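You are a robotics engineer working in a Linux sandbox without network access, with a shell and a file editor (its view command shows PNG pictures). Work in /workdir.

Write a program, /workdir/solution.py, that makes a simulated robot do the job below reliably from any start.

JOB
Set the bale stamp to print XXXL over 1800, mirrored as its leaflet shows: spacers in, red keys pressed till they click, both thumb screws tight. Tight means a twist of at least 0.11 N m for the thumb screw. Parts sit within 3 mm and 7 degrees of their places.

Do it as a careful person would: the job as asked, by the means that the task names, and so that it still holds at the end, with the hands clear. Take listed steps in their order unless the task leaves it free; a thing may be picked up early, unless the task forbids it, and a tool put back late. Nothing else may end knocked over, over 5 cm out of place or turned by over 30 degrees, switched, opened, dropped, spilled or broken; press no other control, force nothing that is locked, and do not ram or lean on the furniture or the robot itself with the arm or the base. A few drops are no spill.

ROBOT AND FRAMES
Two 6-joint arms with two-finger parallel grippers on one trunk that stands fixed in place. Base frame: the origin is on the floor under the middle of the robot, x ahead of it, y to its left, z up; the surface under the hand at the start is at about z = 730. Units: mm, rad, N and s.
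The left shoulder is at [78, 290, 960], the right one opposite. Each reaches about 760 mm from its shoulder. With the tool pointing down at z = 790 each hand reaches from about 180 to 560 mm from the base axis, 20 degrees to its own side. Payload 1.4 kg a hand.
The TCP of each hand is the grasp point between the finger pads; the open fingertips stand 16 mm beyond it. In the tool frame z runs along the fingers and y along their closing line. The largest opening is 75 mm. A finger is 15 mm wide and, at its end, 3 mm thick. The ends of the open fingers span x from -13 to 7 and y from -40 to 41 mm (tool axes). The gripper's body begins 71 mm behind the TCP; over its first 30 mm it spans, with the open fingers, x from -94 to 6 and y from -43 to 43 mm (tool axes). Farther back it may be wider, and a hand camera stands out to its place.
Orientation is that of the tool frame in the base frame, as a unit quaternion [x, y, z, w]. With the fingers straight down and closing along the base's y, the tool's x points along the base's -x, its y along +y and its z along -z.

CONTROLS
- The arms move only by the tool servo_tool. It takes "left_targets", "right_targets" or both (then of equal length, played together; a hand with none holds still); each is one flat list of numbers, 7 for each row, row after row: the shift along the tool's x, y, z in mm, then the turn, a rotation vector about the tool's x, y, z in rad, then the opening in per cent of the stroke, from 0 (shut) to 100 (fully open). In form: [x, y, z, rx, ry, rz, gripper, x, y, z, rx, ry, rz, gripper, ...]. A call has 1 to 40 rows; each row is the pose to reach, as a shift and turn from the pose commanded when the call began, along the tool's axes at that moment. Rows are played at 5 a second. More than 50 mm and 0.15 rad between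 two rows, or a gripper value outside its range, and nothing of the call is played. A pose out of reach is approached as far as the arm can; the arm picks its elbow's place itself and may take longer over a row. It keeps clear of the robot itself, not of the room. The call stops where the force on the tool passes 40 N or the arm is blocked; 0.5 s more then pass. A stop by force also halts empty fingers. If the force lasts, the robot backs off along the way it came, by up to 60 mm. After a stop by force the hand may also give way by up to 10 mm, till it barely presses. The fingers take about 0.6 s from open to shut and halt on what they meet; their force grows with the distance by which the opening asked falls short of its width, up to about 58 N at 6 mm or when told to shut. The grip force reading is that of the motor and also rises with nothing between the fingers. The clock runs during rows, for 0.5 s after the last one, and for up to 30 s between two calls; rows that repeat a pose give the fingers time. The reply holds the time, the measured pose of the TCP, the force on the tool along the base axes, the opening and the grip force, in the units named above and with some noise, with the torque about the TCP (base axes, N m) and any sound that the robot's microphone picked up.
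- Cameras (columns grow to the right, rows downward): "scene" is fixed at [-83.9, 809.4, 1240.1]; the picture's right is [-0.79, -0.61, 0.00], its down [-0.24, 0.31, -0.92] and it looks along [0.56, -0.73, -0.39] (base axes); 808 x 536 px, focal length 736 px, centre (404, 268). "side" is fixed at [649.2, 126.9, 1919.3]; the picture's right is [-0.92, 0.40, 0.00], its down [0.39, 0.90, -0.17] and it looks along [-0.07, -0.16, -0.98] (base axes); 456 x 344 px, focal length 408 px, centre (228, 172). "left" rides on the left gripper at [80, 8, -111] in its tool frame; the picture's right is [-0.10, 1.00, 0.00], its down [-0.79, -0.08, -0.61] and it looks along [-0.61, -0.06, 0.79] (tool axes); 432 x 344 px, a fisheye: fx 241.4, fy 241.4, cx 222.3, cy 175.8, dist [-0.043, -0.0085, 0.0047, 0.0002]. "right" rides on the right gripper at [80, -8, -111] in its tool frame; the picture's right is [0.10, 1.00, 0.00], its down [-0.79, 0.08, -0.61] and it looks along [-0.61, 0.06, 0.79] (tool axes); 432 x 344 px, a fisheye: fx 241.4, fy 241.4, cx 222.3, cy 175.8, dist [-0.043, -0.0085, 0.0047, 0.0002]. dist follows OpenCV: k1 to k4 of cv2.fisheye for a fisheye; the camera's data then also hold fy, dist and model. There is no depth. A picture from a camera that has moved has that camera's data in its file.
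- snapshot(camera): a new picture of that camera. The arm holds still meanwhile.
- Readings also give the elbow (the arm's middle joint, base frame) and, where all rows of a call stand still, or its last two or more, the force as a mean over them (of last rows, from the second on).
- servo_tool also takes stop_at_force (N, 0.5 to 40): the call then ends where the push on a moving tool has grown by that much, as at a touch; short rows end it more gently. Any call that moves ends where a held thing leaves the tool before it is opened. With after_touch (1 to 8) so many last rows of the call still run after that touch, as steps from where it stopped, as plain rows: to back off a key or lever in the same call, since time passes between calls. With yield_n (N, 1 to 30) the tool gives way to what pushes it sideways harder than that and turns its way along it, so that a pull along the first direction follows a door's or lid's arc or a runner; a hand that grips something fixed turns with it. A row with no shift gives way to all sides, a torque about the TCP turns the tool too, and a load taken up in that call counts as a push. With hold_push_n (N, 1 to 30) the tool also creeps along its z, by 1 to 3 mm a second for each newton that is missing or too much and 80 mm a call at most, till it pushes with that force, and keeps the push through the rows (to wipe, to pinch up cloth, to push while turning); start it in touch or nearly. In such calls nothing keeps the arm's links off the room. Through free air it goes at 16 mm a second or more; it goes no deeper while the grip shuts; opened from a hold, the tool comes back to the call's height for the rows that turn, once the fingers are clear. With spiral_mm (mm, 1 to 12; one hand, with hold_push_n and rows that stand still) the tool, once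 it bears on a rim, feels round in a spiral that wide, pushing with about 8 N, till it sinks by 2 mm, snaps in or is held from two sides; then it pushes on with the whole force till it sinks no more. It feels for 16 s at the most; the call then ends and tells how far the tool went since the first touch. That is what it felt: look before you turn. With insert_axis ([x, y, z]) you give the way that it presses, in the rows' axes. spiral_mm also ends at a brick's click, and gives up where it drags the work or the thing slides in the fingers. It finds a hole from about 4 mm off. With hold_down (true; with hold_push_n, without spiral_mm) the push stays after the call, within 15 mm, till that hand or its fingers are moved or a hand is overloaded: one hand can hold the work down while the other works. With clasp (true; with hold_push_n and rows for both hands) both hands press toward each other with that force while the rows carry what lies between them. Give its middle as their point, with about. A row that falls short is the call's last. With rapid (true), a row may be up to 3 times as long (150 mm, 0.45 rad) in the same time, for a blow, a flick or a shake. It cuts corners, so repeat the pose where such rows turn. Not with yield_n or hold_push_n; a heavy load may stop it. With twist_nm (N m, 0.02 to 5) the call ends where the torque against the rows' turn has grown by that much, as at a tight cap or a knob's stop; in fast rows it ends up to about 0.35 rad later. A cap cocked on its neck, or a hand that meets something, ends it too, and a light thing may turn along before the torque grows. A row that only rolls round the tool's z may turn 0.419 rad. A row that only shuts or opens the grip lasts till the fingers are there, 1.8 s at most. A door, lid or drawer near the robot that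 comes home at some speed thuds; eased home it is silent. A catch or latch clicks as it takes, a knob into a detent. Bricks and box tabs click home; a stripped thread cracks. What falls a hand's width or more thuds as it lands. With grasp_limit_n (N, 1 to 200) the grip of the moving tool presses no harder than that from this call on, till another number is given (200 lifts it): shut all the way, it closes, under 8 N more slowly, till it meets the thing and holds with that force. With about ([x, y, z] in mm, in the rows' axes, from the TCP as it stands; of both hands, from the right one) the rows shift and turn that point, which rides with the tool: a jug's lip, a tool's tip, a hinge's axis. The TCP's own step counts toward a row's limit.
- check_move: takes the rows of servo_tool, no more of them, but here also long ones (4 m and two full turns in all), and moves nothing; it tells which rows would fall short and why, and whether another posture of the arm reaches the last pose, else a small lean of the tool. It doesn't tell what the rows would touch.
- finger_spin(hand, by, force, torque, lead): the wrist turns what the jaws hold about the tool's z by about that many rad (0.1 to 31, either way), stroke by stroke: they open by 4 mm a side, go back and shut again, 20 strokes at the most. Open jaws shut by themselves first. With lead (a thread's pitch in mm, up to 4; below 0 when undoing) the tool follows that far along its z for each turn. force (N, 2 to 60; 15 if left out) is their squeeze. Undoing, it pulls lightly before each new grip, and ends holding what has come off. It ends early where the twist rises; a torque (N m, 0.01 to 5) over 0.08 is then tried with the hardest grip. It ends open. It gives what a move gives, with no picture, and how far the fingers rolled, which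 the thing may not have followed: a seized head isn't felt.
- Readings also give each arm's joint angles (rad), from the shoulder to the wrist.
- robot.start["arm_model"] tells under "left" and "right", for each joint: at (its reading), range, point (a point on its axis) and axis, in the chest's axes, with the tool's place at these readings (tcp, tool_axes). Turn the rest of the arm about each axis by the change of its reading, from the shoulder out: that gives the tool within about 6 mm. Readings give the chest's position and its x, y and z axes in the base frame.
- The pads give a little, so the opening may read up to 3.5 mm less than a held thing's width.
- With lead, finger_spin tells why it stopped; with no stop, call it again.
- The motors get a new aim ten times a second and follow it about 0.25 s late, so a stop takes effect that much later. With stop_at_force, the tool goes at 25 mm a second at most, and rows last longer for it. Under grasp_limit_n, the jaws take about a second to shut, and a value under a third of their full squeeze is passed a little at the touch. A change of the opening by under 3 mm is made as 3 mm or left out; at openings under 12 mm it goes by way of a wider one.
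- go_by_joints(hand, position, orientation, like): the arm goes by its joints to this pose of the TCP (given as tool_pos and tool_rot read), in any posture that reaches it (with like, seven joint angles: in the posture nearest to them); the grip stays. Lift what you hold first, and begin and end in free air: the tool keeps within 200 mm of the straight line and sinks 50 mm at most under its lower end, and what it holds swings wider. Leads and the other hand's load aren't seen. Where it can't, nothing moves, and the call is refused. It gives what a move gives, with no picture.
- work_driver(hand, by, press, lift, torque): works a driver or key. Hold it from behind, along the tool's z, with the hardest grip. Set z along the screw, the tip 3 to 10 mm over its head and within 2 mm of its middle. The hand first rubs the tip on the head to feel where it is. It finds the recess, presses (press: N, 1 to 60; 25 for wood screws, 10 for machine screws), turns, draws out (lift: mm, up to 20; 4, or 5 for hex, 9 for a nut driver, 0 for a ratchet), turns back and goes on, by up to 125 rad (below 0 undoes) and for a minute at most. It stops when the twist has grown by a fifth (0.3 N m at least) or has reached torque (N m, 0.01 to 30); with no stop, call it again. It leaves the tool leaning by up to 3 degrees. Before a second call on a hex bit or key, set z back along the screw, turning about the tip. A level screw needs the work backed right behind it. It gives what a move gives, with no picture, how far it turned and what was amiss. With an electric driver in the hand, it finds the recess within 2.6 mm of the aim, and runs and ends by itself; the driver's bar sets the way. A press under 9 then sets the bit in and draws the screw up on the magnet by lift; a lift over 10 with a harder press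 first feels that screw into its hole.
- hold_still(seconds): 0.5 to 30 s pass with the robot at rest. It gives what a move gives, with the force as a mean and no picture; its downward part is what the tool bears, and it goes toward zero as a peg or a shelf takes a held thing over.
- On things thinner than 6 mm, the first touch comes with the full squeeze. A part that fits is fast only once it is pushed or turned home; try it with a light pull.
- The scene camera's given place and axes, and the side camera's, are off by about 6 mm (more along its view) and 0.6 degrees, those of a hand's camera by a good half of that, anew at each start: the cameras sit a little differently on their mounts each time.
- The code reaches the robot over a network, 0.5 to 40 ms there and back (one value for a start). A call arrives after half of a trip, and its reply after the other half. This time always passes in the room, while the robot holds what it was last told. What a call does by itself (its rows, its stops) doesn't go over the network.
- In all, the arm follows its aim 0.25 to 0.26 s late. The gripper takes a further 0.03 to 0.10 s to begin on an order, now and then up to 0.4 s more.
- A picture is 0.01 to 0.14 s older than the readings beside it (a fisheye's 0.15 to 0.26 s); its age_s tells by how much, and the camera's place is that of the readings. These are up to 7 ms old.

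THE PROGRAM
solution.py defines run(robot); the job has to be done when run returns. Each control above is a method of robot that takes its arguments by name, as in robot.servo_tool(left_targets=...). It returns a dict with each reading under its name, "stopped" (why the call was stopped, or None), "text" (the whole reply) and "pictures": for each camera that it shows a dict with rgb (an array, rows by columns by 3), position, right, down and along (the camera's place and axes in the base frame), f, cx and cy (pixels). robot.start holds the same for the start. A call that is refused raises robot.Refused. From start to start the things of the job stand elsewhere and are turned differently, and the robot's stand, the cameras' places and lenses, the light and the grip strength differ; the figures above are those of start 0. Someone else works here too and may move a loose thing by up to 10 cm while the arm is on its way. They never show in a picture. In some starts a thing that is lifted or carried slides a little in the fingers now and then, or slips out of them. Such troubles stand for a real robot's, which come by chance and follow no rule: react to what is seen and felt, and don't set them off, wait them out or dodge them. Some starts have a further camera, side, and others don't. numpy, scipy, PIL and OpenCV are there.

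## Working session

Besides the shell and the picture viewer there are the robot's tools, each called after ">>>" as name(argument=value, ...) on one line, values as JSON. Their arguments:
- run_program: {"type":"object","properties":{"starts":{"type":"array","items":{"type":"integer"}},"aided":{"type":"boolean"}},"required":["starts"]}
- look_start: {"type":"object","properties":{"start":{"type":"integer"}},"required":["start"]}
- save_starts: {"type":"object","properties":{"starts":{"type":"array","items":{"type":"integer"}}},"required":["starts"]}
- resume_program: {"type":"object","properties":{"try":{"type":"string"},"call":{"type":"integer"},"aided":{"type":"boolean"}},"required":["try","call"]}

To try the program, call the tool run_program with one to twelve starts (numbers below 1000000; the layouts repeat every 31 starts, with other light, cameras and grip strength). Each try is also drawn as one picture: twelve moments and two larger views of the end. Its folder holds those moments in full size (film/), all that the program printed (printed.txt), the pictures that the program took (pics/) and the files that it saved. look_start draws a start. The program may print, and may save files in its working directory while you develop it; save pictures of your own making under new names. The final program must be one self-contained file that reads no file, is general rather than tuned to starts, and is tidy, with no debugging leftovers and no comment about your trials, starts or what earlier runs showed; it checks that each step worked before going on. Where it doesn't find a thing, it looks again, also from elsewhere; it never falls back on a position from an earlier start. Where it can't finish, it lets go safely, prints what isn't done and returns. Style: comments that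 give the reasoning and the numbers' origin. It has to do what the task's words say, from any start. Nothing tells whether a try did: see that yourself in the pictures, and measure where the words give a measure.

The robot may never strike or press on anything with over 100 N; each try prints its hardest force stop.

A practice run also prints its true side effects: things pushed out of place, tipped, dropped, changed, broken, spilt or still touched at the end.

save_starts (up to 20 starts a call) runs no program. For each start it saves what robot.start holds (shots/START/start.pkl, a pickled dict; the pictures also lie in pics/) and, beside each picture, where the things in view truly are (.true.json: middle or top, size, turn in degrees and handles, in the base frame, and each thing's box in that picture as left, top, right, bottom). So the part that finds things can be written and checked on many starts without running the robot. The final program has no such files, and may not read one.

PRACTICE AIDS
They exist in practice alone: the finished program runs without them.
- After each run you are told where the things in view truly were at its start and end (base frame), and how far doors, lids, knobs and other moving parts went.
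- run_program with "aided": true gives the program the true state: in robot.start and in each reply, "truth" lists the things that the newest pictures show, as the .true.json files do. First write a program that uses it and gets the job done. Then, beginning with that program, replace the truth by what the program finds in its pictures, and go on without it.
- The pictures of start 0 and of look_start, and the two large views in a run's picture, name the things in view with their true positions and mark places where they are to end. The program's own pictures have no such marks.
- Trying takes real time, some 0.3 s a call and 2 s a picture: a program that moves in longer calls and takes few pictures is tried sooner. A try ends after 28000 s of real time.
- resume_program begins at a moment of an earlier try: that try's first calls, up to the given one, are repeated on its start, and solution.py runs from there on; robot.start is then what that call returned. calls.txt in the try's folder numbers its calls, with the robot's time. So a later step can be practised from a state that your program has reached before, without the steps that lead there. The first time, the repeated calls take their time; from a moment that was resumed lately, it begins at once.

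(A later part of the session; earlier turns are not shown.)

```bash
cd /workdir && cat src/a_geom.py src/b_view.py src/c_hand.py
```

```text
import collections
import contextlib
import functools
import itertools

import cv2
import numpy as np
from scipy.sparse import csgraph, csr_matrix
from scipy.spatial.transform import Rotation

# ======================================================================================
# Geometry. A pose is a 4 x 4 matrix; lengths are in mm and angles in rad.
# ======================================================================================

DEG = np.pi / 180
UP = np.array([0.0, 0.0, 1.0])
inv = np.linalg.inv
norm = np.linalg.norm


def rx(a):
    c, s = np.cos(a), np.sin(a)
    return np.array([[1, 0, 0], [0, c, -s], [0, s, c]])


def ry(a):
    c, s = np.cos(a), np.sin(a)
    return np.array([[c, 0, s], [0, 1, 0], [-s, 0, c]])


def rz(a):
    c, s = np.cos(a), np.sin(a)
    return np.array([[c, -s, 0], [s, c, 0], [0, 0, 1]])


def from_rotvec(v):
    return cv2.Rodrigues(np.asarray(v, float))[0]


def to_rotvec(R):
    return Rotation.from_matrix(R[:3, :3]).as_rotvec()


def pose(position=(0, 0, 0), R=None):
    T = np.eye(4)
    T[:3, 3] = position
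    if R is not None:
        T[:3, :3] = R
    return T


def apply(T, points):
    return np.asarray(points, float) @ T[:3, :3].T + T[:3, 3]


def shifted(T, by):
    return pose(T[:3, 3] + by, T[:3, :3])


def raised(poses, by):
    return pose(by * UP) @ poses


def nudged(T, x):
    """T shifted by x[:3] and turned about its own origin by x[3:6], in the outer axes."""
    return pose(T[:3, 3] + x[:3], from_rotvec(x[3:6]) @ T[:3, :3])


def slid(T, x):
    """T moved over a level surface: shifted by x[:2] and turned about the vertical by x[2]."""
    return pose(T[:3, 3] + [x[0], x[1], 0], rz(x[2]) @ T[:3, :3])


def gap(A, B):
    """The six numbers x for which nudged(A, x) is B."""
    return np.r_[B[:3, 3] - A[:3, 3], to_rotvec(B[:3, :3] @ A[:3, :3].T)]


def yaw_of(T):
    return np.arctan2(T[1, 0], T[0, 0])


def wrapped(angle, period=2 * np.pi):
    return (angle + period / 2) % period - period / 2


def unit(v):
    return v / (norm(v, axis=-1, keepdims=True) + 1e-12)


CORNERS = np.array(list(itertools.product((-0.5, 0.5), repeat=3)))


def ray_box(origin, rays, T, size):
    """How many ray lengths from the origin each ray enters the box; infinity for a miss."""
    o = apply(inv(T), origin)
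    d = rays @ T[:3, :3] + 1e-12
    a, b = (-0.5 * np.asarray(size) - o) / d, (0.5 * np.asarray(size) - o) / d
    near, far = np.minimum(a, b).max(-1), np.maximum(a, b).min(-1)
    return np.where((near < far) & (near > 0), near, np.inf)


def box_distance(points, T, size):
    """Signed distance of points from a box (negative inside it)."""
    d = np.abs((points - T[:3, 3]) @ T[:3, :3]) - 0.5 * np.asarray(size)
    return norm(np.maximum(d, 0), axis=-1) + np.minimum(d.max(-1), 0)


def slopes(function, x):
    value = function(x)
    return np.stack([function(x + d) - value for d in np.eye(len(x)) * 1e-3], -1) / 1e-3


def solve(residual, x, steps=4, robust=1.5):
    """Gauss-Newton from x on, where residuals and x alike count in standard deviations.

    Cauchy weights keep residuals well over robust from pulling. Returns x and the
    information (inverse covariance) that the residuals alone give on it.
    """
    for _ in range(steps):
        r, J = residual(x), slopes(residual, x)
        weighted = J.T / (1 + (r / robust) ** 2)
        information = weighted @ J
        x = x - np.linalg.solve(information + np.eye(len(x)), weighted @ r + x)
    return x, information


# ======================================================================================
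# Arm kinematics. The lengths and ranges are those of robot.start["arm_model"], which has
# a dummy third joint; the six real joints have a closed-form inverse.
# ======================================================================================

SIDE = {"left": -1, "right": 1}
ARM_ROOT = {"left": np.array([60.0, 300.0, 960.0]), "right": np.array([60.0, -300.0, 960.0])}
SHOULDER_OUT, UPPER_ARM, WRIST_LINK = 20.0, 264.0, 74.0
FOREARM = np.array([-60.0, 0.0, 245.0])
WRIST_TO_TCP = np.array([44.0, 0.0, 166.3])
JOINT_LOW = np.array([-2.583, -1.536, 0.035, -1.536, 0.035, -2.059])
JOINT_HIGH = np.array([3.019, 2.059, 3.054, 1.536, 3.107, 2.059])
ELBOW_STRAIGHT = np.arctan2(-FOREARM[0], FOREARM[2])


def forward(hand, q):
    """The TCP's pose in the base frame."""
    s = SIDE[hand]
    R = rz(s * q[0])
    p = ARM_ROOT[hand] + R[:, 0] * SHOULDER_OUT
    R = R @ ry(q[1])
    p = p + R[:, 2] * UPPER_ARM
    R = R @ ry(q[2])
    p = p + R @ FOREARM
    R = R @ ry(q[3])
    p = p + R[:, 2] * WRIST_LINK
    R = R @ rx(s * (q[4] - np.pi / 2)) @ rz(s * q[5])
    return pose(p + R @ WRIST_TO_TCP, R)


def inverse(hand, T):
    """Joint angles (elbow up, limits unchecked) for poses (..., 4, 4) in the base frame.

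    Beyond the arm's length the elbow comes out straight.
    """
    s, R = SIDE[hand], T[..., :3, :3]
    x, y, z = np.moveaxis(T[..., :3, 3] - R @ WRIST_TO_TCP - ARM_ROOT[hand], -1, 0)
    swing = np.arctan2(y, x)
    # The tool's axes as seen from the plane that the arm bends in.
    cos, sin = np.cos(swing)[..., None], np.sin(swing)[..., None]
    outward, across = cos * R[..., 0, :] + sin * R[..., 1, :], cos * R[..., 1, :] - sin * R[..., 0, :]
    pitch = np.arctan2(outward[..., 2], R[..., 2, 2]) % (2 * np.pi)
    lean = -np.arcsin(np.clip(across[..., 2], -1, 1))
    roll = np.arctan2(across[..., 0], across[..., 1])
    out = np.hypot(x, y) - SHOULDER_OUT - WRIST_LINK * np.sin(pitch)
    up = z - WRIST_LINK * np.cos(pitch)
    fore = norm(FOREARM)
    cosine = np.clip((out**2 + up**2 - UPPER_ARM**2 - fore**2) / (2 * UPPER_ARM * fore), -1, 1)
    bend = np.arccos(cosine)
    shoulder = np.arctan2(out, up) - np.arctan2(fore * np.sin(bend), UPPER_ARM + fore * cosine)
    elbow = bend + ELBOW_STRAIGHT
    return np.stack([s * swing, shoulder, elbow, pitch - shoulder - elbow,
                     np.pi / 2 + s * lean, s * roll], -1)


# ======================================================================================
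# Pictures
# ======================================================================================

BOARD_COLOUR = np.array([66.0, 94.0, 126.0], np.float32)  # the board's blue in neutral light


def blurred(image, sigma):
    return cv2.GaussianBlur(image, (0, 0), sigma)


def ramp(value, none, full):
    """0 up to none, 1 from full on, and linear between them."""
    return np.clip((value - none) / (full - none), 0, 1)


def materials(rgb):
    """How much (0 to 1) each pixel looks like each material.

    The logs of red over green and of green over blue hardly change with shading. They are
    about (0.14, 0.33) for wood, (0.22, 0.95) for brass, (0.88, 0.11) for the red keys,
    (-0.06, -0.02) for slate, (-0.04, 0.05) for the table and (-0.32, -0.27) for the board.
    """
    r, g, b = np.moveaxis(np.log(rgb + 8), -1, 0)
    u, v, grey = r - g, g - b, rgb.mean(2)
    neutral = ramp(u, -0.24, -0.14) * ramp(u, 0.1, 0.02) * ramp(v, 0.2, 0.1)
    # Slate differs from the table by being a little bluer, or much darker than all around it.
    around = cv2.morphologyEx(grey, cv2.MORPH_CLOSE, np.ones((41, 41), np.uint8))
    slate = np.maximum(ramp(blurred(v, 1.0), 0.04, 0.0), ramp(grey / (around + 1), 0.7, 0.45))
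    return {"wood": ramp(u, -0.04, 0.08) * ramp(u, 0.45, 0.3) * ramp(v, 0.0, 0.14) * ramp(v, 0.7, 0.55),
            "brass": ramp(v, 0.35, 0.7) * ramp(u, 0.6, 0.45),
            "red": ramp(u, 0.25, 0.6),
            "slate": neutral * slate,
            "bare": ramp(u, 0.06, 0.02) * ramp(v, 0.2, 0.12) * ramp(v - u, -0.25, -0.15)
            * np.maximum(ramp(grey, 40, 60), ramp(u, -0.14, -0.24))}


def grown(mask, pixels):
    """The mask dilated by so many pixels, or eroded for a negative number."""
    disc = cv2.getStructuringElement(cv2.MORPH_ELLIPSE, (2 * abs(pixels) + 1,) * 2)
    return (cv2.dilate if pixels > 0 else cv2.erode)(mask.astype(np.uint8), disc) > 0


def sample(image, pixels, order=cv2.INTER_LINEAR):
    """The image's values at an array (..., 2) of pixel places; 0 outside it."""
    shape = pixels.shape[:-1] + image.shape[2:]
    flat = pixels.reshape(-1, 2).astype(np.float32)
    count = len(flat)
    # cv2.remap takes maps of under 32767 a side, so the places are folded into rows.
    folded = np.vstack([flat, np.zeros((256 - count % 256, 2), np.float32)]).reshape(-1, 256, 2)
    values = cv2.remap(image.astype(np.float32, copy=False), folded, None, order)
    return values.reshape((-1,) + image.shape[2:])[:count].reshape(shape)


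class View:
    """A picture, its lens, and the camera's pose C (x right, y down, z along the view)."""

    def __init__(self, picture):
        u, _, v = np.linalg.svd(np.c_[picture["right"], picture["down"], picture["along"]])
        self.C = pose(picture["position"], u @ v)
        self.focal = np.array([picture["f"], picture.get("fy", picture["f"])])
        self.centre = np.array([picture["cx"], picture["cy"]])
        self.angles = np.linspace(0, 1.5, 600)
        if picture.get("model") == "fisheye":
            self.radii = self.angles * np.polyval([*picture["dist"][::-1], 1], self.angles**2)
        else:
            self.radii = np.tan(self.angles)
        # Every camera has its own cast and exposure. The board is the one large blue thing
        # (its blue is over 1.4 times its red), so it serves as the colour card.
        rgb = np.asarray(picture["rgb"], np.float32)
        soft = blurred(rgb, 1.0)
        self.glare = ramp(soft[..., :2].min(2), 225, 250)  # burnt out, as brass facing the light
        board = grown((soft[..., 2] > 1.28 * soft[..., 0]) & (soft[..., 2] > 45), -3)
        if board.sum() > 300:
            rgb = rgb * (BOARD_COLOUR / np.median(rgb[board], 0))
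        self.rgb = blurred(rgb, 0.6)
        self.grey = self.rgb.mean(2)
        self.blueness = self.rgb[..., 2] - self.rgb[..., 0]
        self.blue = blurred(self.rgb[..., 2] - 1.5 * self.rgb[..., 0], 0.7) > 0
        self.materials = materials(self.rgb)
        # A fisheye leaves the picture's corners black.
        self.free = ~grown(grown(soft.max(2) < 9, -3), 7)
        self.free[[0, 1, -2, -1]] = self.free[:, [0, 1, -2, -1]] = False

    def project(self, points, C=None):
        C = self.C if C is None else C
        c = (points - C[:3, 3]) @ C[:3, :3]
        aside = np.hypot(c[..., 0], c[..., 1]) + 1e-9
        radius = np.interp(np.arctan2(aside, c[..., 2]), self.angles, self.radii)
        return self.centre + self.focal * c[..., :2] * (radius / aside)[..., None]

    def rays(self, pixels):
        xy = (np.asarray(pixels, float) - self.centre) / self.focal
        radius = norm(xy, axis=-1, keepdims=True) + 1e-9
        angle = np.interp(radius, self.radii, self.angles)
        return np.concatenate([xy / radius * np.sin(angle), np.cos(angle)], -1) @ self.C[:3, :3].T

    def outline(self, points, C=None):
        """Mask of the convex hull of the points' pixels."""
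        hull = cv2.convexHull(np.round(self.project(points, C) * 16).astype(np.int32))
        return cv2.fillConvexPoly(np.zeros(self.free.shape, np.uint8), hull, 1, shift=4) > 0

    def sees(self, points, boxes=()):
        """Which points lie in the free part of the picture with none of the boxes in front."""
        seen = sample(self.free, self.project(points), cv2.INTER_NEAREST) > 0
        eye = self.C[:3, 3]
        for T, size in boxes:
            seen &= ray_box(eye, points - eye, T, np.asarray(size) - 0.3) > 1
        return seen


def cut(corners, piece, closed=True, trim=0.0):
    """A polyline as an array (n, 2, 3) of straight pieces about so long, less trim at corners."""
    corners = np.asarray(corners, float)
    pieces = []
    for a, b in zip(corners, np.roll(corners, -1, 0) if closed else corners[1:]):
        along = unit(b - a) * trim
        points = np.linspace(a + along, b - along, max(1, round(norm(b - a) / piece)) + 1)
        pieces.append(np.stack([points[:-1], points[1:]], 1))
    return np.vstack(pieces)


def rectangle(x0, x1, y0, y1, z):
    return [(x0, y0, z), (x1, y0, z), (x1, y1, z), (x0, y1, z)]


def circle(centre, radius, count):
    a = np.arange(count) * 2 * np.pi / count
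    return np.asarray(centre, float) + radius * np.c_[np.cos(a), np.sin(a), 0 * a]


class Matches:
    """Where pieces of model edges really lie in a picture, sought across their projections.

    The image is averaged along each piece, which lifts faint lines out of the grain. kind is
    "line" (a bright line), "step" (any step) or "inside" (the image is higher on the left of
    the piece, which is the inside of an anticlockwise outline). reach is the search's range
    in pixels, full the response that earns a match its full weight, and noise its standard
    error in pixels. A wide search keeps three candidates a piece, for consensus() to choose.
    """

    def __init__(self, view, C, pieces, image, kind, reach, full, noise, masked=True):
        self.view, self.noise, self.sought = view, noise, len(pieces)
        along = np.linspace(0.05, 0.95, 9)[None, :, None]
        pixels = view.project(pieces[:, :1] * (1 - along) + pieces[:, 1:] * along, C)
        tangent = unit(pixels[:, -1] - pixels[:, 0])
        normal = np.c_[tangent[:, 1], -tangent[:, 0]]
        offsets = np.arange(-reach - 1, reach + 1.1, 0.5)
        places = pixels[:, None] + normal[:, None, None] * offsets[None, :, None, None]
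        profile = sample(image, places, cv2.INTER_CUBIC).mean(2)
        response = profile[:, 1:-1] if kind == "line" else profile[:, 2:] - profile[:, :-2]
        if kind == "step":
            response = np.abs(response) if response.ndim == 2 else norm(response, axis=2)
        before, middle, after = response[:, :-2], response[:, 1:-1], response[:, 2:]
        peaks = middle * ((middle >= before) & (middle > after))
        if masked:
            peaks = peaks * sample(view.free, places[:, 2:-2, 4])
        column = np.argsort(-peaks, 1)[:, :3 if reach > 4 else 1]
        piece = np.indices(column.shape)[0]
        strong = peaks[piece, column] > 0.2 * full
        at = (piece[strong], column[strong])
        offset = offsets[at[1] + 2] + 0.25 * (before[at] - after[at]) / (
            before[at] - 2 * middle[at] + after[at])
        self.weight = np.minimum(1.25 * peaks[at] / full - 0.25, 1)
        self.points, self.normal = pieces.mean(1)[at[0]], normal[at[0]]
        self.found = pixels[at[0], 4] + self.normal * offset[:, None]

    def errors(self, C):
        """Pixel errors with the camera at C in the frame that the pieces were given in."""
        return ((self.view.project(self.points, C) - self.found) * self.normal).sum(1)

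    def residual(self, C):
        return self.errors(C) * self.weight / self.noise

    def support(self, C, within=0.7):
        """The summed weight of the matches that agree with C."""
        return self.weight[np.abs(self.errors(C)) < within].sum()


def consensus(errors, weight, count, tolerance, tries=150):
    """The x (count numbers, each 0 +- 1) that brings the most weight within the tolerance.

    Each try draws matches one after the other, each among those that its earlier ones still
    allow, and takes them in by a Kalman step; the try that most matches agree with wins.
    """
    rng = np.random.default_rng(0)
    start = errors(np.zeros(count))
    J = slopes(errors, np.zeros(count))
    x, P = np.zeros((tries, count)), np.tile(np.eye(count), (tries, 1, 1))
    spread = np.tile((J**2).sum(1) + (tolerance / 2) ** 2, (tries, 1))
    each = np.arange(tries)
    for _ in range(2 * count if len(start) else 0):
        error = start + x @ J.T
        k = np.argmax(2 * np.log(weight) - error**2 / (2 * spread) + rng.gumbel(size=error.shape), 1)
        gain = (P @ J[k][..., None])[..., 0] / np.sqrt(spread[each, k])[:, None]
        x -= gain * (error[each, k] / np.sqrt(spread[each, k]))[:, None]
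        P -= gain[:, :, None] * gain[:, None]
        spread -= (gain @ J.T) ** 2
    agreed = np.exp(-0.5 * ((start + x @ J.T) / tolerance) ** 2) @ weight
    return x[np.argmax(agreed - 0.25 * (x**2).sum(1))]


# ======================================================================================
# The gripper as its own camera sees it. Figures are in the tool frame; the finger's profile
# was triangulated from hand pictures at several openings.
# ======================================================================================

STROKE = 75.0
MOUNT = {hand: pose([80.5, -7.9 * s, -110.4],
                    rz(-(90 + 5.62 * s) * DEG) @ rx(37.72 * DEG) @ rz(np.pi))
         for hand, s in SIDE.items()}
MOUNT_SIGMA = np.array([3, 2, 5, 0.005, 0.005, 0.005])
TIP_Z = 16.5
# The edges that bound a finger in the picture; y counts from half the opening outward.
FINGER_FRONT = np.array([(6.8, 3.1, 14), (6.8, 4.2, 8), (6.8, 7.35, -10), (6.8, 15.5, -30),
                         (6.8, 20.5, -42)])
FINGER_BACK = np.array([(-3.7, -0.1, 15), (-15.2, 0.3, 5), (-39.7, 1.5, -25), (-54.6, 2.1, -42)])
FINGER_END = np.array([(6.3, 0.7, 16.7), (6.3, 1.6, 16.7)])
# Its cross sections: z, the back edge's x and the outer face's y.
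FINGER = np.array([(TIP_Z, -5, 2.6), (5, -14, 4.6), (-10, -26, 7.3), (-25, -38, 13.4),
                   (-42, -55, 20.5), (-55, -94, 25)])


def finger_section(row, opening, side):
    z, back, outer = row
    return np.array([(x, side * (opening / 2 + y), z) for x in (6.8, back) for y in (0, outer)])


def gripper_mask(view, mount, opening):
    """The pixels that the hand's own fingers and body cover."""
    mask = view.outline(CORNERS * [101, 124, 60] + [-43.5, 0, -88], mount)
    for side in (-1, 1):
        sections = [finger_section(row, opening, side) for row in FINGER]
        sections.append(sections[-1] - 12 * UP)
        for pair in zip(sections, sections[1:]):
            mask |= view.outline(np.vstack(pair), mount)
    return mask


def match_fingers(hand, views):
    """Finds the fingers' edges in the views, which tells how the camera sits on its mount."""
    edges = np.vstack([cut(FINGER_FRONT, 4, False), cut(FINGER_BACK, 6, False),
                       cut(FINGER_END, 0.3, False)])
    x = np.zeros(6)
    for reach in (10, 4, 3, 1.5):
        found = [Matches(view, nudged(MOUNT[hand], x * MOUNT_SIGMA),
                         (edges + [0, view.opening / 2, 0]) * [1, side, 1], view.rgb, "step",
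                         reach, 15, max(0.3, reach / 5), masked=False)
                 for view in views for side in (-1, 1)]
        x, information = solve(lambda x: np.concatenate(
            [m.residual(nudged(MOUNT[hand], x * MOUNT_SIGMA)) for m in found]), x)
    # The profile's own errors are the same in every view, so all count as half of one.
    return x, np.linalg.cholesky(information / (2 * len(views)) + 1e-6 * np.eye(6)).T


def hand_points(hand, opening, spare):
    """Points all over the hand, for keeping it off things: spare mm clear of the fingertips
    and more farther up, where an error of angle adds to that."""
    points = []
    for z in (TIP_Z, 12, 6, 0, -8, -16, -25, -34, -42, -48, -55, -66):
        back, outer = (np.interp(-z, -FINGER[:, 0], FINGER[:, k]) for k in (1, 2))
        clear = spare + 0.02 * (TIP_Z - z)
        xs = np.linspace(back - clear, 6.8 + clear, 2 + int(-back / 14))
        ys = np.linspace(0, outer + clear, 2 + int(outer / 14))
        points += [(x, side * (opening / 2 + y), z) for x in xs for y in ys for side in (-1, 1)]
    body = [level_points(np.linspace(-98, 10, count), np.linspace(-45, 45, 7), z).reshape(-1, 3)
            for z, count in ((-66, 7), (-85, 2), (-105, 2))]
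    camera = MOUNT[hand][:3, 3]
    boom = np.linspace((-10, 0, -98), camera + 12 * UP, 8)
    housing = [apply(MOUNT[hand], np.array(c) * 14) for c in itertools.product((-1, 0, 1), repeat=3)]
    motors = [circle((-WRIST_TO_TCP[0], 0, z), r, 8) for z, r in ((-120, 40), (-166, 70))]
    return np.vstack([points, *body, boom, housing, *motors])


def camera_room(hand, T, q):
    """How many mm the camera may still come nearer to the upper arm, for poses in the base frame
    and their joint angles. The robot refuses to bring it within about 75 mm of that link's axis."""
    swing, lean = SIDE[hand] * q[..., :1], q[..., 1:2]
    outward = np.cos(swing) * [1, 0, 0] + np.sin(swing) * [0, 1, 0]
    link = np.sin(lean) * outward + np.cos(lean) * UP
    way = T[..., :3, :] @ MOUNT[hand][:, 3] - ARM_ROOT[hand] - SHOULDER_OUT * outward
    return norm(np.cross(way, link), axis=-1) - 85
```

```bash
cd /workdir && cat src/d_bench.py src/e_parts.py
```

```text
# ======================================================================================
# The bench. The arms' readings are off by several degrees, far more than the fits allow,
# so all work is done in the frame of the blue board, whose printed grid tells each picture
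# where it was taken from: origin in the middle of its top, x to the right, y away from the
# robot, z up. The holder's frame is alike, with x toward its handle. The sizes were
# measured in hand pictures against the grid.
# ======================================================================================

BOARD_HALF = np.array([320.0, 165.0])
TABLE_Z = -10.0
BOARD_BOX = (pose(TABLE_Z / 2 * UP), (*2 * BOARD_HALF, -TABLE_Z))
BOARD_OUTLINE = cut(rectangle(-320, 320, -165, 165, 0), 20, trim=4)
GRID = np.vstack([cut([(x, -150, 0), (x, 150, 0)], 25, False) for x in range(-300, 301, 50)]
                 + [cut([(-300, y, 0), (300, y, 0)], 25, False) for y in range(-150, 151, 50)])

PLATE_TOP, WALL_TOP = 8.0, 18.0
ROW_Y = (28.0, -28.0)  # the leaflet's upper row, then its lower one
CHANNEL_HALF = np.array([55.0, 11.3])
FRAME_HALF = np.array([61.3, 20.0])
BOSS_X, BOSS_RADIUS = (-86.0, 86.0), 8.5
PLATE_BOX = (pose([0, 0, PLATE_TOP / 2]), (200, 100, PLATE_TOP))
HANDLE_BOX = (pose([139, 0, 9]), (78, 18, 18))
HOLDER_BOXES = ([PLATE_BOX, HANDLE_BOX]
                + [(pose([0, y, WALL_TOP / 2]), (*2 * FRAME_HALF, WALL_TOP)) for y in ROW_Y]
                + [(pose([x, 0, WALL_TOP / 2]), (17, 17, WALL_TOP)) for x in BOSS_X])
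PLATE_OUTLINE = cut(rectangle(-100, 100, -50, 50, PLATE_TOP), 8, trim=2)
# Beside the channels the plate is only a shaded ledge, whose edge does not show truly.
PLATE_OUTLINE = PLATE_OUTLINE[np.abs(PLATE_OUTLINE[:, :, 0]).min(1) > FRAME_HALF[0]]
# The channels' inner edges are left out: their chamfers shine differently from each side.
WALL_EDGES = np.vstack(
    [cut(rectangle(-FRAME_HALF[0], FRAME_HALF[0], y - FRAME_HALF[1], y + FRAME_HALF[1], WALL_TOP),
         8, trim=2) for y in ROW_Y]
    + [cut(circle((x, 0, WALL_TOP), BOSS_RADIUS, 14), 8) for x in BOSS_X])


def level_points(xs, ys, z=0.0):
    x, y = np.meshgrid(xs, ys)
    return np.stack([x, y, np.full(x.shape, float(z))], -1)


def on_board(points, inset=0.0):
    return (np.abs(np.asarray(points)[..., :2]) < BOARD_HALF - inset).all(-1)


def holder_boxes(holder):
    return [(holder @ T, size) for T, size in HOLDER_BOXES]


def find_board(views, height):
    """The board's rough pose in the base frame, and the share of it that shows blue.

    Slides a rectangle of its size over the pictures, laid out flat at its height.
    """
    cell, best = 5.0, (-np.inf, None, 0.0)
    flat = level_points(np.arange(-800, 800, cell), np.arange(0, 1000, cell), height)
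    size = tuple(int(n) for n in 2 * BOARD_HALF / cell)
    for yaw in np.arange(-170, -9, 2) * DEG:
        points = flat @ rz(yaw).T
        blue = np.mean([sample(view.blue, view.project(points)) for view in views], 0)
        inside = cv2.blur(blue, size)
        around = cv2.blur(blue, (size[0] + 16, size[1] + 16))
        _, score, _, (i, j) = cv2.minMaxLoc(blurred(2 * inside - 1.5 * around, 1.5))
        if score > best[0]:
            best = (score, pose(points[j, i], rz(yaw)), inside[j, i])
    return best[1:]


def fit_camera(view, spread, holder, holder_mm, boxes):
    """Fits view.C, and the holder's pose if one is given, to the grid and the outlines.

    spread is the covariance of view.C as it stands, and holder_mm the doubt about the
    holder. Leaves in the view the information that the picture gives on its pose, and the
    shares of the board's and the holder's outline that lie where the fit puts them. Returns
    the holder's pose.
    """
    start, scale = view.C, np.linalg.cholesky(spread)
    boxes = list(boxes) + (holder_boxes(holder) if holder is not None else [])
    # The grid is only some 3 grey levels brighter than the blue around it.
    clean = grown(view.blue & view.free, -2).astype(np.float32)
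    lines = (view.grey - blurred(view.grey * clean, 2) / (blurred(clean, 2) + 1e-3)) * clean
    lines = np.clip(lines * 95 / np.maximum(view.grey, 40), -6, 6)
    blueness = np.maximum(view.blueness, -5)

    def holder_at(x):
        return None if holder is None else slid(holder, x[6:] * holder_mm * [1, 1, 1 / 80])

    def cameras(x):
        C = nudged(start, scale @ x[:6])
        return [C, C] + ([inv(holder_at(x)) @ C] * 2 if holder is not None else [])

    def search(x, reach):
        view.C = cameras(x)[0]
        edges = [(BOARD_OUTLINE, blueness, "inside", 12), (GRID, lines, "line", 2.5),
                 (PLATE_OUTLINE, view.rgb[..., 0], "inside", 14),
                 (WALL_EDGES, view.rgb[..., 0], "inside", 14)]
        return [Matches(view, C, pieces[view.sees(apply(view.C @ inv(C), pieces), boxes).all(1)],
                        image, kind, reach, full, max(0.4, reach / 5))
                for C, (pieces, image, kind, full) in zip(cameras(x), edges)]

    # The search covers three standard deviations, as seen from some 200 mm away.
    doubt = view.focal[0] * (np.sqrt(np.trace(spread[3:, 3:]) / 3) + holder_mm / 200)
    x = np.zeros(9)
    for reach in [r for r in (min(round(3 * doubt), 50), round(doubt)) if r > 6] + [6]:
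        found = search(x, reach)
        share = min(1.0, reach / (3 * doubt))
        x = x + share * consensus(
            lambda d: np.concatenate([m.errors(C) for m, C in zip(found, cameras(x + share * d))]),
            np.concatenate([m.weight for m in found]), 9, 0.6 + reach / 30)
    for reach in (3, 2, 1.5):
        found = search(x, reach)
        x, information = solve(
            lambda x: np.concatenate([m.residual(C) for m, C in zip(found, cameras(x))]), x, 3)
    view.C = cameras(x)[0]
    of_camera = inv(inv(information + np.eye(9))[:6, :6]) - np.eye(6)
    view.information = inv(scale).T @ of_camera @ inv(scale)
    support, sought = np.array([(m.support(C), m.sought) for m, C in zip(found, cameras(x))]).T
    view.board_share = support[0] / (sought[0] + 5)
    view.holder_share = support[2:].sum() / (sought[2:].sum() + 10)
    return holder_at(x)


def find_holder(views):
    """The holder's rough pose on the board from located views, or None.

    It shows as a grey plate with a red-brown handle at one end, and blue around it.
    """
    cell, best = 3.0, (0.0, None)
    flat = level_points(np.arange(-420, 421, cell), np.arange(-270, 271, cell), PLATE_TOP)
    layers, count = np.zeros(flat.shape, np.float32), 0.1
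    for view in views:
        pixels = view.project(flat)
        r, g, b = np.moveaxis(sample(view.rgb, pixels), -1, 0)
        seen = sample(view.free, pixels) * on_board(flat)
        kinds = np.stack([(b < 1.35 * r) & (r < 1.25 * b), r > 1.35 * g, b > 1.5 * r], -1)
        layers, count = layers + kinds * seen[..., None], count + seen[..., None]
    layers = (layers / count).astype(np.float32)
    around = level_points(np.arange(-180, 181, cell), np.arange(-180, 181, cell), 4)
    for yaw in np.arange(-180, 180, 3) * DEG:
        plate, handle = (box_distance(around @ rz(yaw), *box) for box in (PLATE_BOX, HANDLE_BOX))
        parts = [(plate < 0, 0.6), (handle < 0, 0.2), ((plate > 0) & (plate < 12), 0.2)]
        template = np.stack([weight * m / m.sum() for m, weight in parts], -1).astype(np.float32)
        _, score, _, (i, j) = cv2.minMaxLoc(cv2.matchTemplate(layers, template, cv2.TM_CCORR))
        if score > best[0]:
            middle = len(around) // 2
            best = (score, pose(flat[j + middle, i + middle] * [1, 1, 0], rz(yaw)))
    return best[1] if best[0] > 0.5 else None


# ======================================================================================
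# The loose parts. A part's frame lies in its middle, with z out of its face, y toward the
# top of its sign and x along the row; set in the holder, it has the holder's axes.
# ======================================================================================

DEPTH, RELIEF = 22.0, 2.0  # all blocks are as deep as a channel; the signs stand proud
TYPE_WIDTH = {"X": 20, "L": 18, "1": 15, "8": 20, "0": 22, "7": 17, "M": 23}
# The 24 ways in which a block can lie with its edges along given axes.
TURNS = np.round(Rotation.create_group("O").as_matrix())
FACES = [np.round(R) for R in (np.eye(3), rx(np.pi / 2), ry(np.pi / 2), rx(-np.pi / 2),
                               ry(-np.pi / 2), rx(np.pi))]


class Shape:
    """A stack of prisms, each given as (anticlockwise polygon, lower z, upper z), and points
    along their edges with the edge's direction and the normals of the two faces there."""

    def __init__(self, material, size, prisms):
        self.material, self.size = material, np.array(size, float)
        self.round = len(prisms[0][0]) > 4
        self.corners = np.vstack([p + z * UP for p, *ends in prisms for z in ends])
        if not self.round:
            self.corners = CORNERS * size
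        rows = []
        for polygon, low, high in prisms:
            ahead = np.roll(polygon, -1, 0)
            sides = unit(np.cross(ahead - polygon, UP))
            for a, b, side, before in zip(polygon, ahead, sides, np.roll(sides, 1, 0)):
                for ends, other in (((a + low * UP, b + low * UP), -UP),
                                    ((a + high * UP, b + high * UP), UP),
                                    ((a + low * UP, a + high * UP), before)):
                    rows += [((p + q) / 2, q - p, side, other)
                             for p, q in cut(ends, 4, False, 0 if self.round else 1)]
        self.points, self.along, *self.normals = np.swapaxes(rows, 0, 1)
        self.outward = unit(self.normals[0] + self.normals[1])
        self.sharp = (self.normals[0] * self.normals[1]).sum(1) < 0.5


def block(material, width, height, relief=0.0):
    outline = np.array(rectangle(-width / 2, width / 2, -DEPTH / 2, DEPTH / 2, 0))
    return Shape(material, (width, DEPTH, height), [(outline, -height / 2, height / 2 - relief)])


SHAPES = {kind: block("wood", width, 24, RELIEF) for kind, width in TYPE_WIDTH.items()}
SHAPES["spacer"], SHAPES["key"] = block("slate", 16, 21), block("red", 14, 22)
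# Stand-ins for a type whose sign has not been seen yet.
SHAPES["wide"], SHAPES["narrow"] = block("wood", 21, 22), block("wood", 16.5, 22)
SHAPES["screw"] = Shape("brass", (24, 24, 22), [(circle((0, 0, 0), 12.2, 12), 2, 11),
                                                (circle((0, 0, 0), 2.6, 6), -11, -3)])
SHAPES["stand"] = Shape("wood", (22, 22, 14), [(circle((0, 0, 0), 11.2, 12), -7, 7)])
SCREW_HEAD = (pose([0, 0, 4.5]), (21, 21, 13))  # what can hide the shank: head and collar


def likeness(view, shape, poses, boxes):
    """How well the shape's edges show in the view for each of the poses (n, 4, 4).

    Returns summed scores and their summed weights. An edge scores up to 1 by the step in
    colour across it; the outline also by having the shape's material on its inside only.
    """
    R, eye = poses[:, :3, :3], view.C[:3, 3]
    own_eye = np.einsum("nji,nj->ni", R, eye - poses[:, :3, 3])[:, None]
    sight = unit(own_eye - shape.points)
    facing = np.array([(sight * normal).sum(2) for normal in shape.normals])
    outline = (facing.min(0) < 0) & (facing.max(0) > 0)
    # A face seen at a glancing angle is too narrow for its two edges to be told apart.
    weight = outline + 0.6 * shape.sharp * ramp(facing.min(0), 0.1, 0.25)
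    if shape is SHAPES["screw"]:
        shank = shape.points[:, 2] < 0
        toward = shape.points[shank] + sight[:, shank] * np.arange(-24, 25, 6)[:, None, None, None]
        weight[:, shank] *= box_distance(toward, *SCREW_HEAD).min(0) > 1
    n, m = np.nonzero(weight)
    points, along, outward = (np.einsum("kij,kj->ki", R[n], a[m])
                              for a in (shape.points, shape.along, shape.outward))
    points += poses[n, :3, 3]
    pixels = view.project(points)
    J = slopes(view.project, poses[0, :3, 3])
    across = along @ J.T @ [[0, 1], [-1, 0]]
    weight = weight[n, m] * norm(across, axis=1) * sample(view.free, pixels, cv2.INTER_NEAREST)
    for T, size in boxes:
        weight *= ray_box(eye, points - eye, T, np.asarray(size) - 0.6) > 1
    across = unit(across) * np.sign((across * (outward @ J.T)).sum(1))[:, None]
    step = norm(sample(view.rgb, pixels + across) - sample(view.rgb, pixels - across), axis=1)
    inside, outside = (sample(view.materials[shape.material], pixels + k * across) for k in (-2, 2))
    if shape.material == "brass":
        inside = np.maximum(inside, 0.8 * sample(view.glare, pixels - 2 * across))
    score = step / (step + 20) * (0.4 + 0.6 * inside)
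    score = np.where(outline[n, m], 0.7 * score + 0.3 * (inside - outside), score)
    return np.bincount(n, score * weight, len(poses)), np.bincount(n, weight, len(poses))


def rating(views, shape, poses, boxes):
    """The mean score of the shape's edges over all the views, for each of the poses."""
    totals = np.zeros((2, len(poses)))
    for view in views:
        way = np.linspace(poses[0, :3, 3], view.C[:3, 3], 40)
        near = [box for box in boxes if box_distance(way, *box).min() < 22]
        totals += likeness(view, shape, poses, near)
    # A few pixels of edge prove nothing, hence the 15 that count as misses.
    return totals[0] / (totals[1] + 15)


def evolve(rate, poses, sigma, spreads=(1, 1, 0.6, 0.35, 0.2, 0.1), brood=120):
    """The best pose near the given ones, and its rating. Each round jolts the best so far by
    a share of sigma (three shifts and three turns)."""
    rng, scores = np.random.default_rng(0), rate(poses)
    for spread in spreads:
        best = np.argsort(-scores)[:2 + int(8 * spread)]
        young, jolts = poses[rng.choice(best, brood)], rng.normal(size=(brood, 6)) * sigma * spread
        young[:, :3, 3] += jolts[:, :3]
        young[:, :3, :3] = Rotation.from_rotvec(jolts[:, 3:]).as_matrix() @ young[:, :3, :3]
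        poses, scores = np.vstack([poses[best], young]), np.r_[scores[best], rate(young)]
    return poses[scores.argmax()], scores.max()


def resting(shape, R, place, level):
    """The pose of the shape, turned by R, with its lowest corner on that level."""
    return pose([place[0], place[1], level - (shape.corners @ R[2]).min()], R)


def settled(shape, T):
    """The pose in which a part comes to rest that is let go on the board at the pose T."""
    R = T[:3, :3]
    if shape.round and abs(R[2, 2]) < 0.9:
        upward = unit(UP - R[2, 2] * R[:, 2])
    else:
        upward = R[:, np.abs(R[2]).argmax()]
    axis = np.cross(upward * np.sign(upward[2]), UP)
    return resting(shape, from_rotvec(unit(axis) * np.arcsin(norm(axis))) @ R, T[:3, 3], 0)


SLIDING = np.array([1.5, 1.5, 0, 0, 0, 6 * DEG])
TUMBLING = np.array([1.5, 1.5, 1.5, 6 * DEG, 6 * DEG, 6 * DEG])
# The ways in which each material's things can rest. A screw stands on its tip or its head,
# lies on its rim, or leans on rim and tip at 52 degrees.
RESTS = {"wood": [("wide", 0), ("narrow", 0), ("narrow", 90), ("stand", 0)],
         "slate": [("spacer", 0), ("spacer", 90)],
         "red": [("key", 0), ("key", 90)],
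         "brass": [("screw", 0), ("screw", 52), ("screw", 90), ("screw", 180)]}


class Part:
    def __init__(self, kind, T, score):
        self.kind, self.T, self.score = kind, T, score
        self.seat = None  # its number among the SEATS, once it is set
        self.fast = False  # a key that has clicked, or a screw that is tight
        self.doubtful = kind in ("wide", "narrow")  # its sign or the sign's turn is not known yet

    @property
    def shape(self):
        return SHAPES[self.kind]

    @property
    def place(self):
        return self.T[:3, 3]

    @property
    def box(self):
        return self.T, self.shape.size

    @property
    def foot(self):
        return apply(self.T, self.shape.corners)[:, 2].min()

    def refitted(self, views, boxes, sigma=SLIDING):
        """The pose near its own that best fits the views, and that pose's rating."""
        return evolve(lambda poses: rating(views, self.shape, poses, boxes), self.T[None], sigma)


def shares(views, points, boxes):
    """For each material, the share of the views that show it at the points."""
    totals, count = {name: 0.0 for name in views[0].materials}, 0.0
    for view in views:
        pixels = view.project(points)
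        weight = view.sees(points, boxes) * ramp(norm(points - view.C[:3, 3], axis=-1), 600, 330)
        weight = weight * (1 - sample(view.glare, pixels))
        count = count + weight
        for name, image in view.materials.items():
            totals[name] = totals[name] + weight * sample(image, pixels)
    return {name: total / (count + 0.1) for name, total in totals.items()}, count


def find_blobs(views, boxes, holder):
    """Spots (strength, material, place) where a part may lie: on and around the board, and
    at two heights over the holder.

    A point inside a part shows its material from every side; a point beside it does not.
    """
    ground = level_points(np.arange(-440, 441, 2.5), np.arange(-270, 291, 2.5), 13)
    ground[~on_board(ground), 2] += TABLE_Z
    blobs = []
    for points in [ground] + [apply(holder, level_points(np.arange(-120, 190, 2.5), np.arange(-70, 71, 2.5), z))
                              for z in (WALL_TOP + 3, WALL_TOP + 21)]:
        share, count = shares(views, points, boxes)
        for material in RESTS:
            solid = share[material] ** 3
            spot = blurred(solid, 2.2) - 0.9 * blurred(solid, 7)
            peaks = (spot >= cv2.dilate(spot, np.ones((9, 9)))) & (spot > (0.2 if material == "slate" else 0.15))
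            blobs += [(strength * min(seen, 3) / 3 - norm(off_board(place)) / 200, material, place)
                      for strength, seen, place in zip(spot[peaks], count[peaks], points[peaks])]
    return sorted(blobs, key=lambda blob: -blob[0])


def best_views(views, place, boxes, count=5):
    seeing = [view for view in views if view.sees(place + (CORNERS + UP / 2) * [12, 12, 6], boxes).mean() > 0.6]
    return sorted(seeing, key=lambda view: norm(view.C[:3, 3] - place))[:count]


def fit_blob(views, material, place, levels, boxes):
    """The part of that material, resting on one of the levels, that best explains the views."""
    fits = []
    for (kind, tilt), level in itertools.product(RESTS[material], levels):
        shape = SHAPES[kind]
        yaws = np.arange(0, 360 if shape.round else 180, 360 if shape.round and tilt % 180 == 0 else 15)
        seeds = [resting(shape, rz(yaw * DEG) @ ry(tilt * DEG), place[:2] + shift, level)
                 for yaw in yaws for shift in itertools.product((-3, 0, 3), repeat=2)]
        fits.append(Part(kind, *evolve(lambda poses: rating(views, shape, poses, boxes),
                                       np.array(seeds), SLIDING, (1, 0.6, 0.35, 0.15), 60)))
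    return max(fits, key=lambda part: part.score)


def fit_leaning(views, material, place, boxes):
    """Like fit_blob, for a part that may lean on something in any pose. With twice as many
    unknowns it fits anything a little better, hence the handicap."""
    rng, fits = np.random.default_rng(0), []
    seeds = np.array([pose(place + rng.normal(size=3) * [2, 2, 4], R)
                      for R in Rotation.from_quat(rng.normal(size=(1500, 4))).as_matrix()])
    for kind in dict(RESTS[material]).keys() - {"stand"}:
        T, score = evolve(lambda poses: rating(views, SHAPES[kind], poses, boxes), seeds, TUMBLING,
                          (1.5, 1.5, 1, 1, 0.7, 0.5, 0.3, 0.2), 200)
        fits.append(Part(kind, T, score - 0.04))
    return max(fits, key=lambda part: part.score)


# The strokes of the mirrored signs, in mm on the type's face; they are 2.4 mm wide.
RING = circle((0, 0, 0), 1, 16)[[*range(16), 0], :2]
STROKES = {"X": [[(-6, -6.8), (6, 6.8)], [(-6, 6.8), (6, -6.8)]],
           "L": [[(5, 6.8), (5, -6.8), (-5, -6.8)]],
           "1": [[(-1.9, -6.8), (-1.9, 6.8), (3.5, 3.4)]],
           "7": [[(4.6, 6.8), (-4.6, 6.8), (1.5, -6.8)]],
           "M": [[(-7.6, -6.8), (-7.6, 6.8), (0, -1.2), (7.6, 6.8), (7.6, -6.8)]],
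           "0": [RING * 6.75],
           "8": [RING * [4.8, 3.4] + [0, y] for y in (-3.4, 3.4)]}


def sign_template(kind):
    """The sign at 2 pixels a mm, as a camera blurs it, with zero mean and unit deviation."""
    canvas = np.ones((240, 240), np.float32)
    cv2.polylines(canvas, [np.round(np.array(s) * 10 + 119.5).astype(np.int32) for s in STROKES[kind]],
                  False, 0, 24)
    half = min(TYPE_WIDTH[kind] - 3, 18)
    template = blurred(canvas, 9)[2::5, 2::5][24 - 18:24 + 18, 24 - half:24 + half]
    return (template - template.mean()) / template.std()


# By sign and quarter turn; turns that look the same are left out.
TEMPLATES = {(kind, quarters): np.rot90(sign_template(kind), -quarters).copy()
             for kind in STROKES for quarters in range({"0": 1, "8": 2, "X": 2}.get(kind, 4))}


def read_face(views, face, boxes):
    """How well the face at that pose (z outward) shows each sign in each of four turns, as
    {(kind, quarter turns): correlation}, and how finely it was seen, in pixels a mm."""
    steps = np.arange(-11.75, 12, 0.5)
    points = apply(face, level_points(steps, steps))
    scores, total, finest = dict.fromkeys(TEMPLATES, 0.0), 1e-9, 0.0
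    for view in views:
        toward = view.C[:3, 3] - face[:3, 3]
        fineness = view.focal[0] * (toward @ face[:3, 2]) / (toward @ toward)
        seen = view.sees(points, boxes).astype(np.float32)
        if fineness < 0.25 or seen[10:-10, 10:-10].mean() < 0.7:
            continue
        weight = (fineness * seen[10:-10, 10:-10].mean()) ** 4
        total, finest = total + weight, max(finest, weight**0.25)
        patch = sample(view.rgb[..., 0], view.project(points), cv2.INTER_CUBIC)
        patch = (patch / np.average(patch[8:-8, 8:-8] + 1, weights=seen[8:-8, 8:-8]) - 1) * seen
        for sign, template in TEMPLATES.items():
            even = np.full(template.shape, 1 / template.size, np.float32)
            product, mean, square = (cv2.matchTemplate(*pair, cv2.TM_CCORR) for pair in (
                (patch, template * even), (patch, even), (patch**2, even)))
            # The grain of bare wood varies by under a tenth; that much is not a sign.
            scores[sign] += weight * (product / np.sqrt(square - mean**2 + 0.1**2)).max()
    return {sign: score / total for sign, score in scores.items()}, finest


def face_poses(part):
    """The poses (z outward) of the middles of the part's faces, but for the one it lies on."""
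    faces = [part.T @ pose(R[:, 2] * part.shape.size / 2, R) for R in FACES]
    return [face for face in faces if face[2, 2] > -0.5]


def read_sign(part, views, boxes):
    """Gives a stand-in its kind and true pose if one of its faces clearly shows a sign.

    Otherwise returns its faces, each as (fineness of the best view, best correlation, pose).
    """
    faces, signs = [], []
    for face in face_poses(part):
        scores, fineness = read_face(views, face, boxes)
        faces.append((fineness, max(scores.values()), face))
        signs += [(score, kind, face[:3, :3] @ rz(quarters * np.pi / 2))
                  for (kind, quarters), score in scores.items() if fineness > 0.5]
    signs.sort(key=lambda sign: -sign[0])
    # True signs correlate by 0.8 or more, bare faces by under 0.65. As a 1 is much like a
    # piece of an L or M, and an X like a turned X, the block's width has a say too.
    if not signs or signs[0][0] < 0.7:
        return faces
    rivals = []
    for score, kind, R in signs[:3]:
        T, fit = Part(kind, resting(SHAPES[kind], R, part.place, part.foot), 0).refitted(views, boxes)
        rivals.append((score + 1.5 * fit, kind, T, fit))
    rivals.sort(key=lambda rival: -rival[0])
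    if rivals[0][0] - rivals[1][0] < 0.08:
        return faces
    _, part.kind, part.T, part.score = rivals[0]
    part.doubtful = part.kind == "0"
    return []


def nought_upright(view, T):
    """The evidence, about 1 for and -1 against, that a nought has the pose T and not one that
    is turned by a quarter.

    Its block is square and its ring round, so only the wood tells: inside the ring the grain's
    hue changes by 1.8 % a mm, along a line at 27 degrees to the row."""
    ways, radii = circle((0, 0, 0), 1, 48), np.arange(3.5, 9.6, 0.1)
    for _ in range(4):  # centres T on the ring
        pixels = view.project(apply(T, ways[:, None] * radii[:, None] + 11 * UP))
        red = sample(view.rgb[..., 0], pixels, cv2.INTER_CUBIC)
        wood = np.minimum(red[:, :25].max(1), red[:, -25:].max(1))
        ink = np.maximum((0.3 * red.min(1) + 0.7 * wood)[:, None] - red, 1e-6)
        radius = ink @ radii / ink.sum(1)
        T = T @ pose(2 * radius @ ways / len(ways))
    spots = np.vstack([ways * r for r in (1.2, 2.0, 2.7)])
    red, _, blue = np.log(sample(view.rgb, view.project(apply(T, spots + 10 * UP))).T + 8)
    along, across, _ = np.abs(2 * (red - blue) @ spots @ rz(27 * DEG)) / (spots**2).sum()
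    return np.clip((along - across) / 0.014, -1.2, 1.2) if radius.std() < 0.25 else 0.0


def off_board(place):
    """The way from the board's nearest point to the place; zero on the board."""
    return np.r_[place[:2] - np.clip(place[:2], -BOARD_HALF, BOARD_HALF), 0]


def likeliest_top(part):
    """A plain block's pose, with its z out of the face that is most likely its top.

    One that lies beside the board has toppled off it, so its top points away from the board.
    """
    away = unit(off_board(part.place))
    poses = [part.T @ pose(R=rx(k * np.pi / 2)) for k in range(4)]
    T = max(poses, key=lambda T: T[:3, 2] @ (away + 0.7 * UP))
    return resting(part.shape, T[:3, :3], part.place, part.foot)
```

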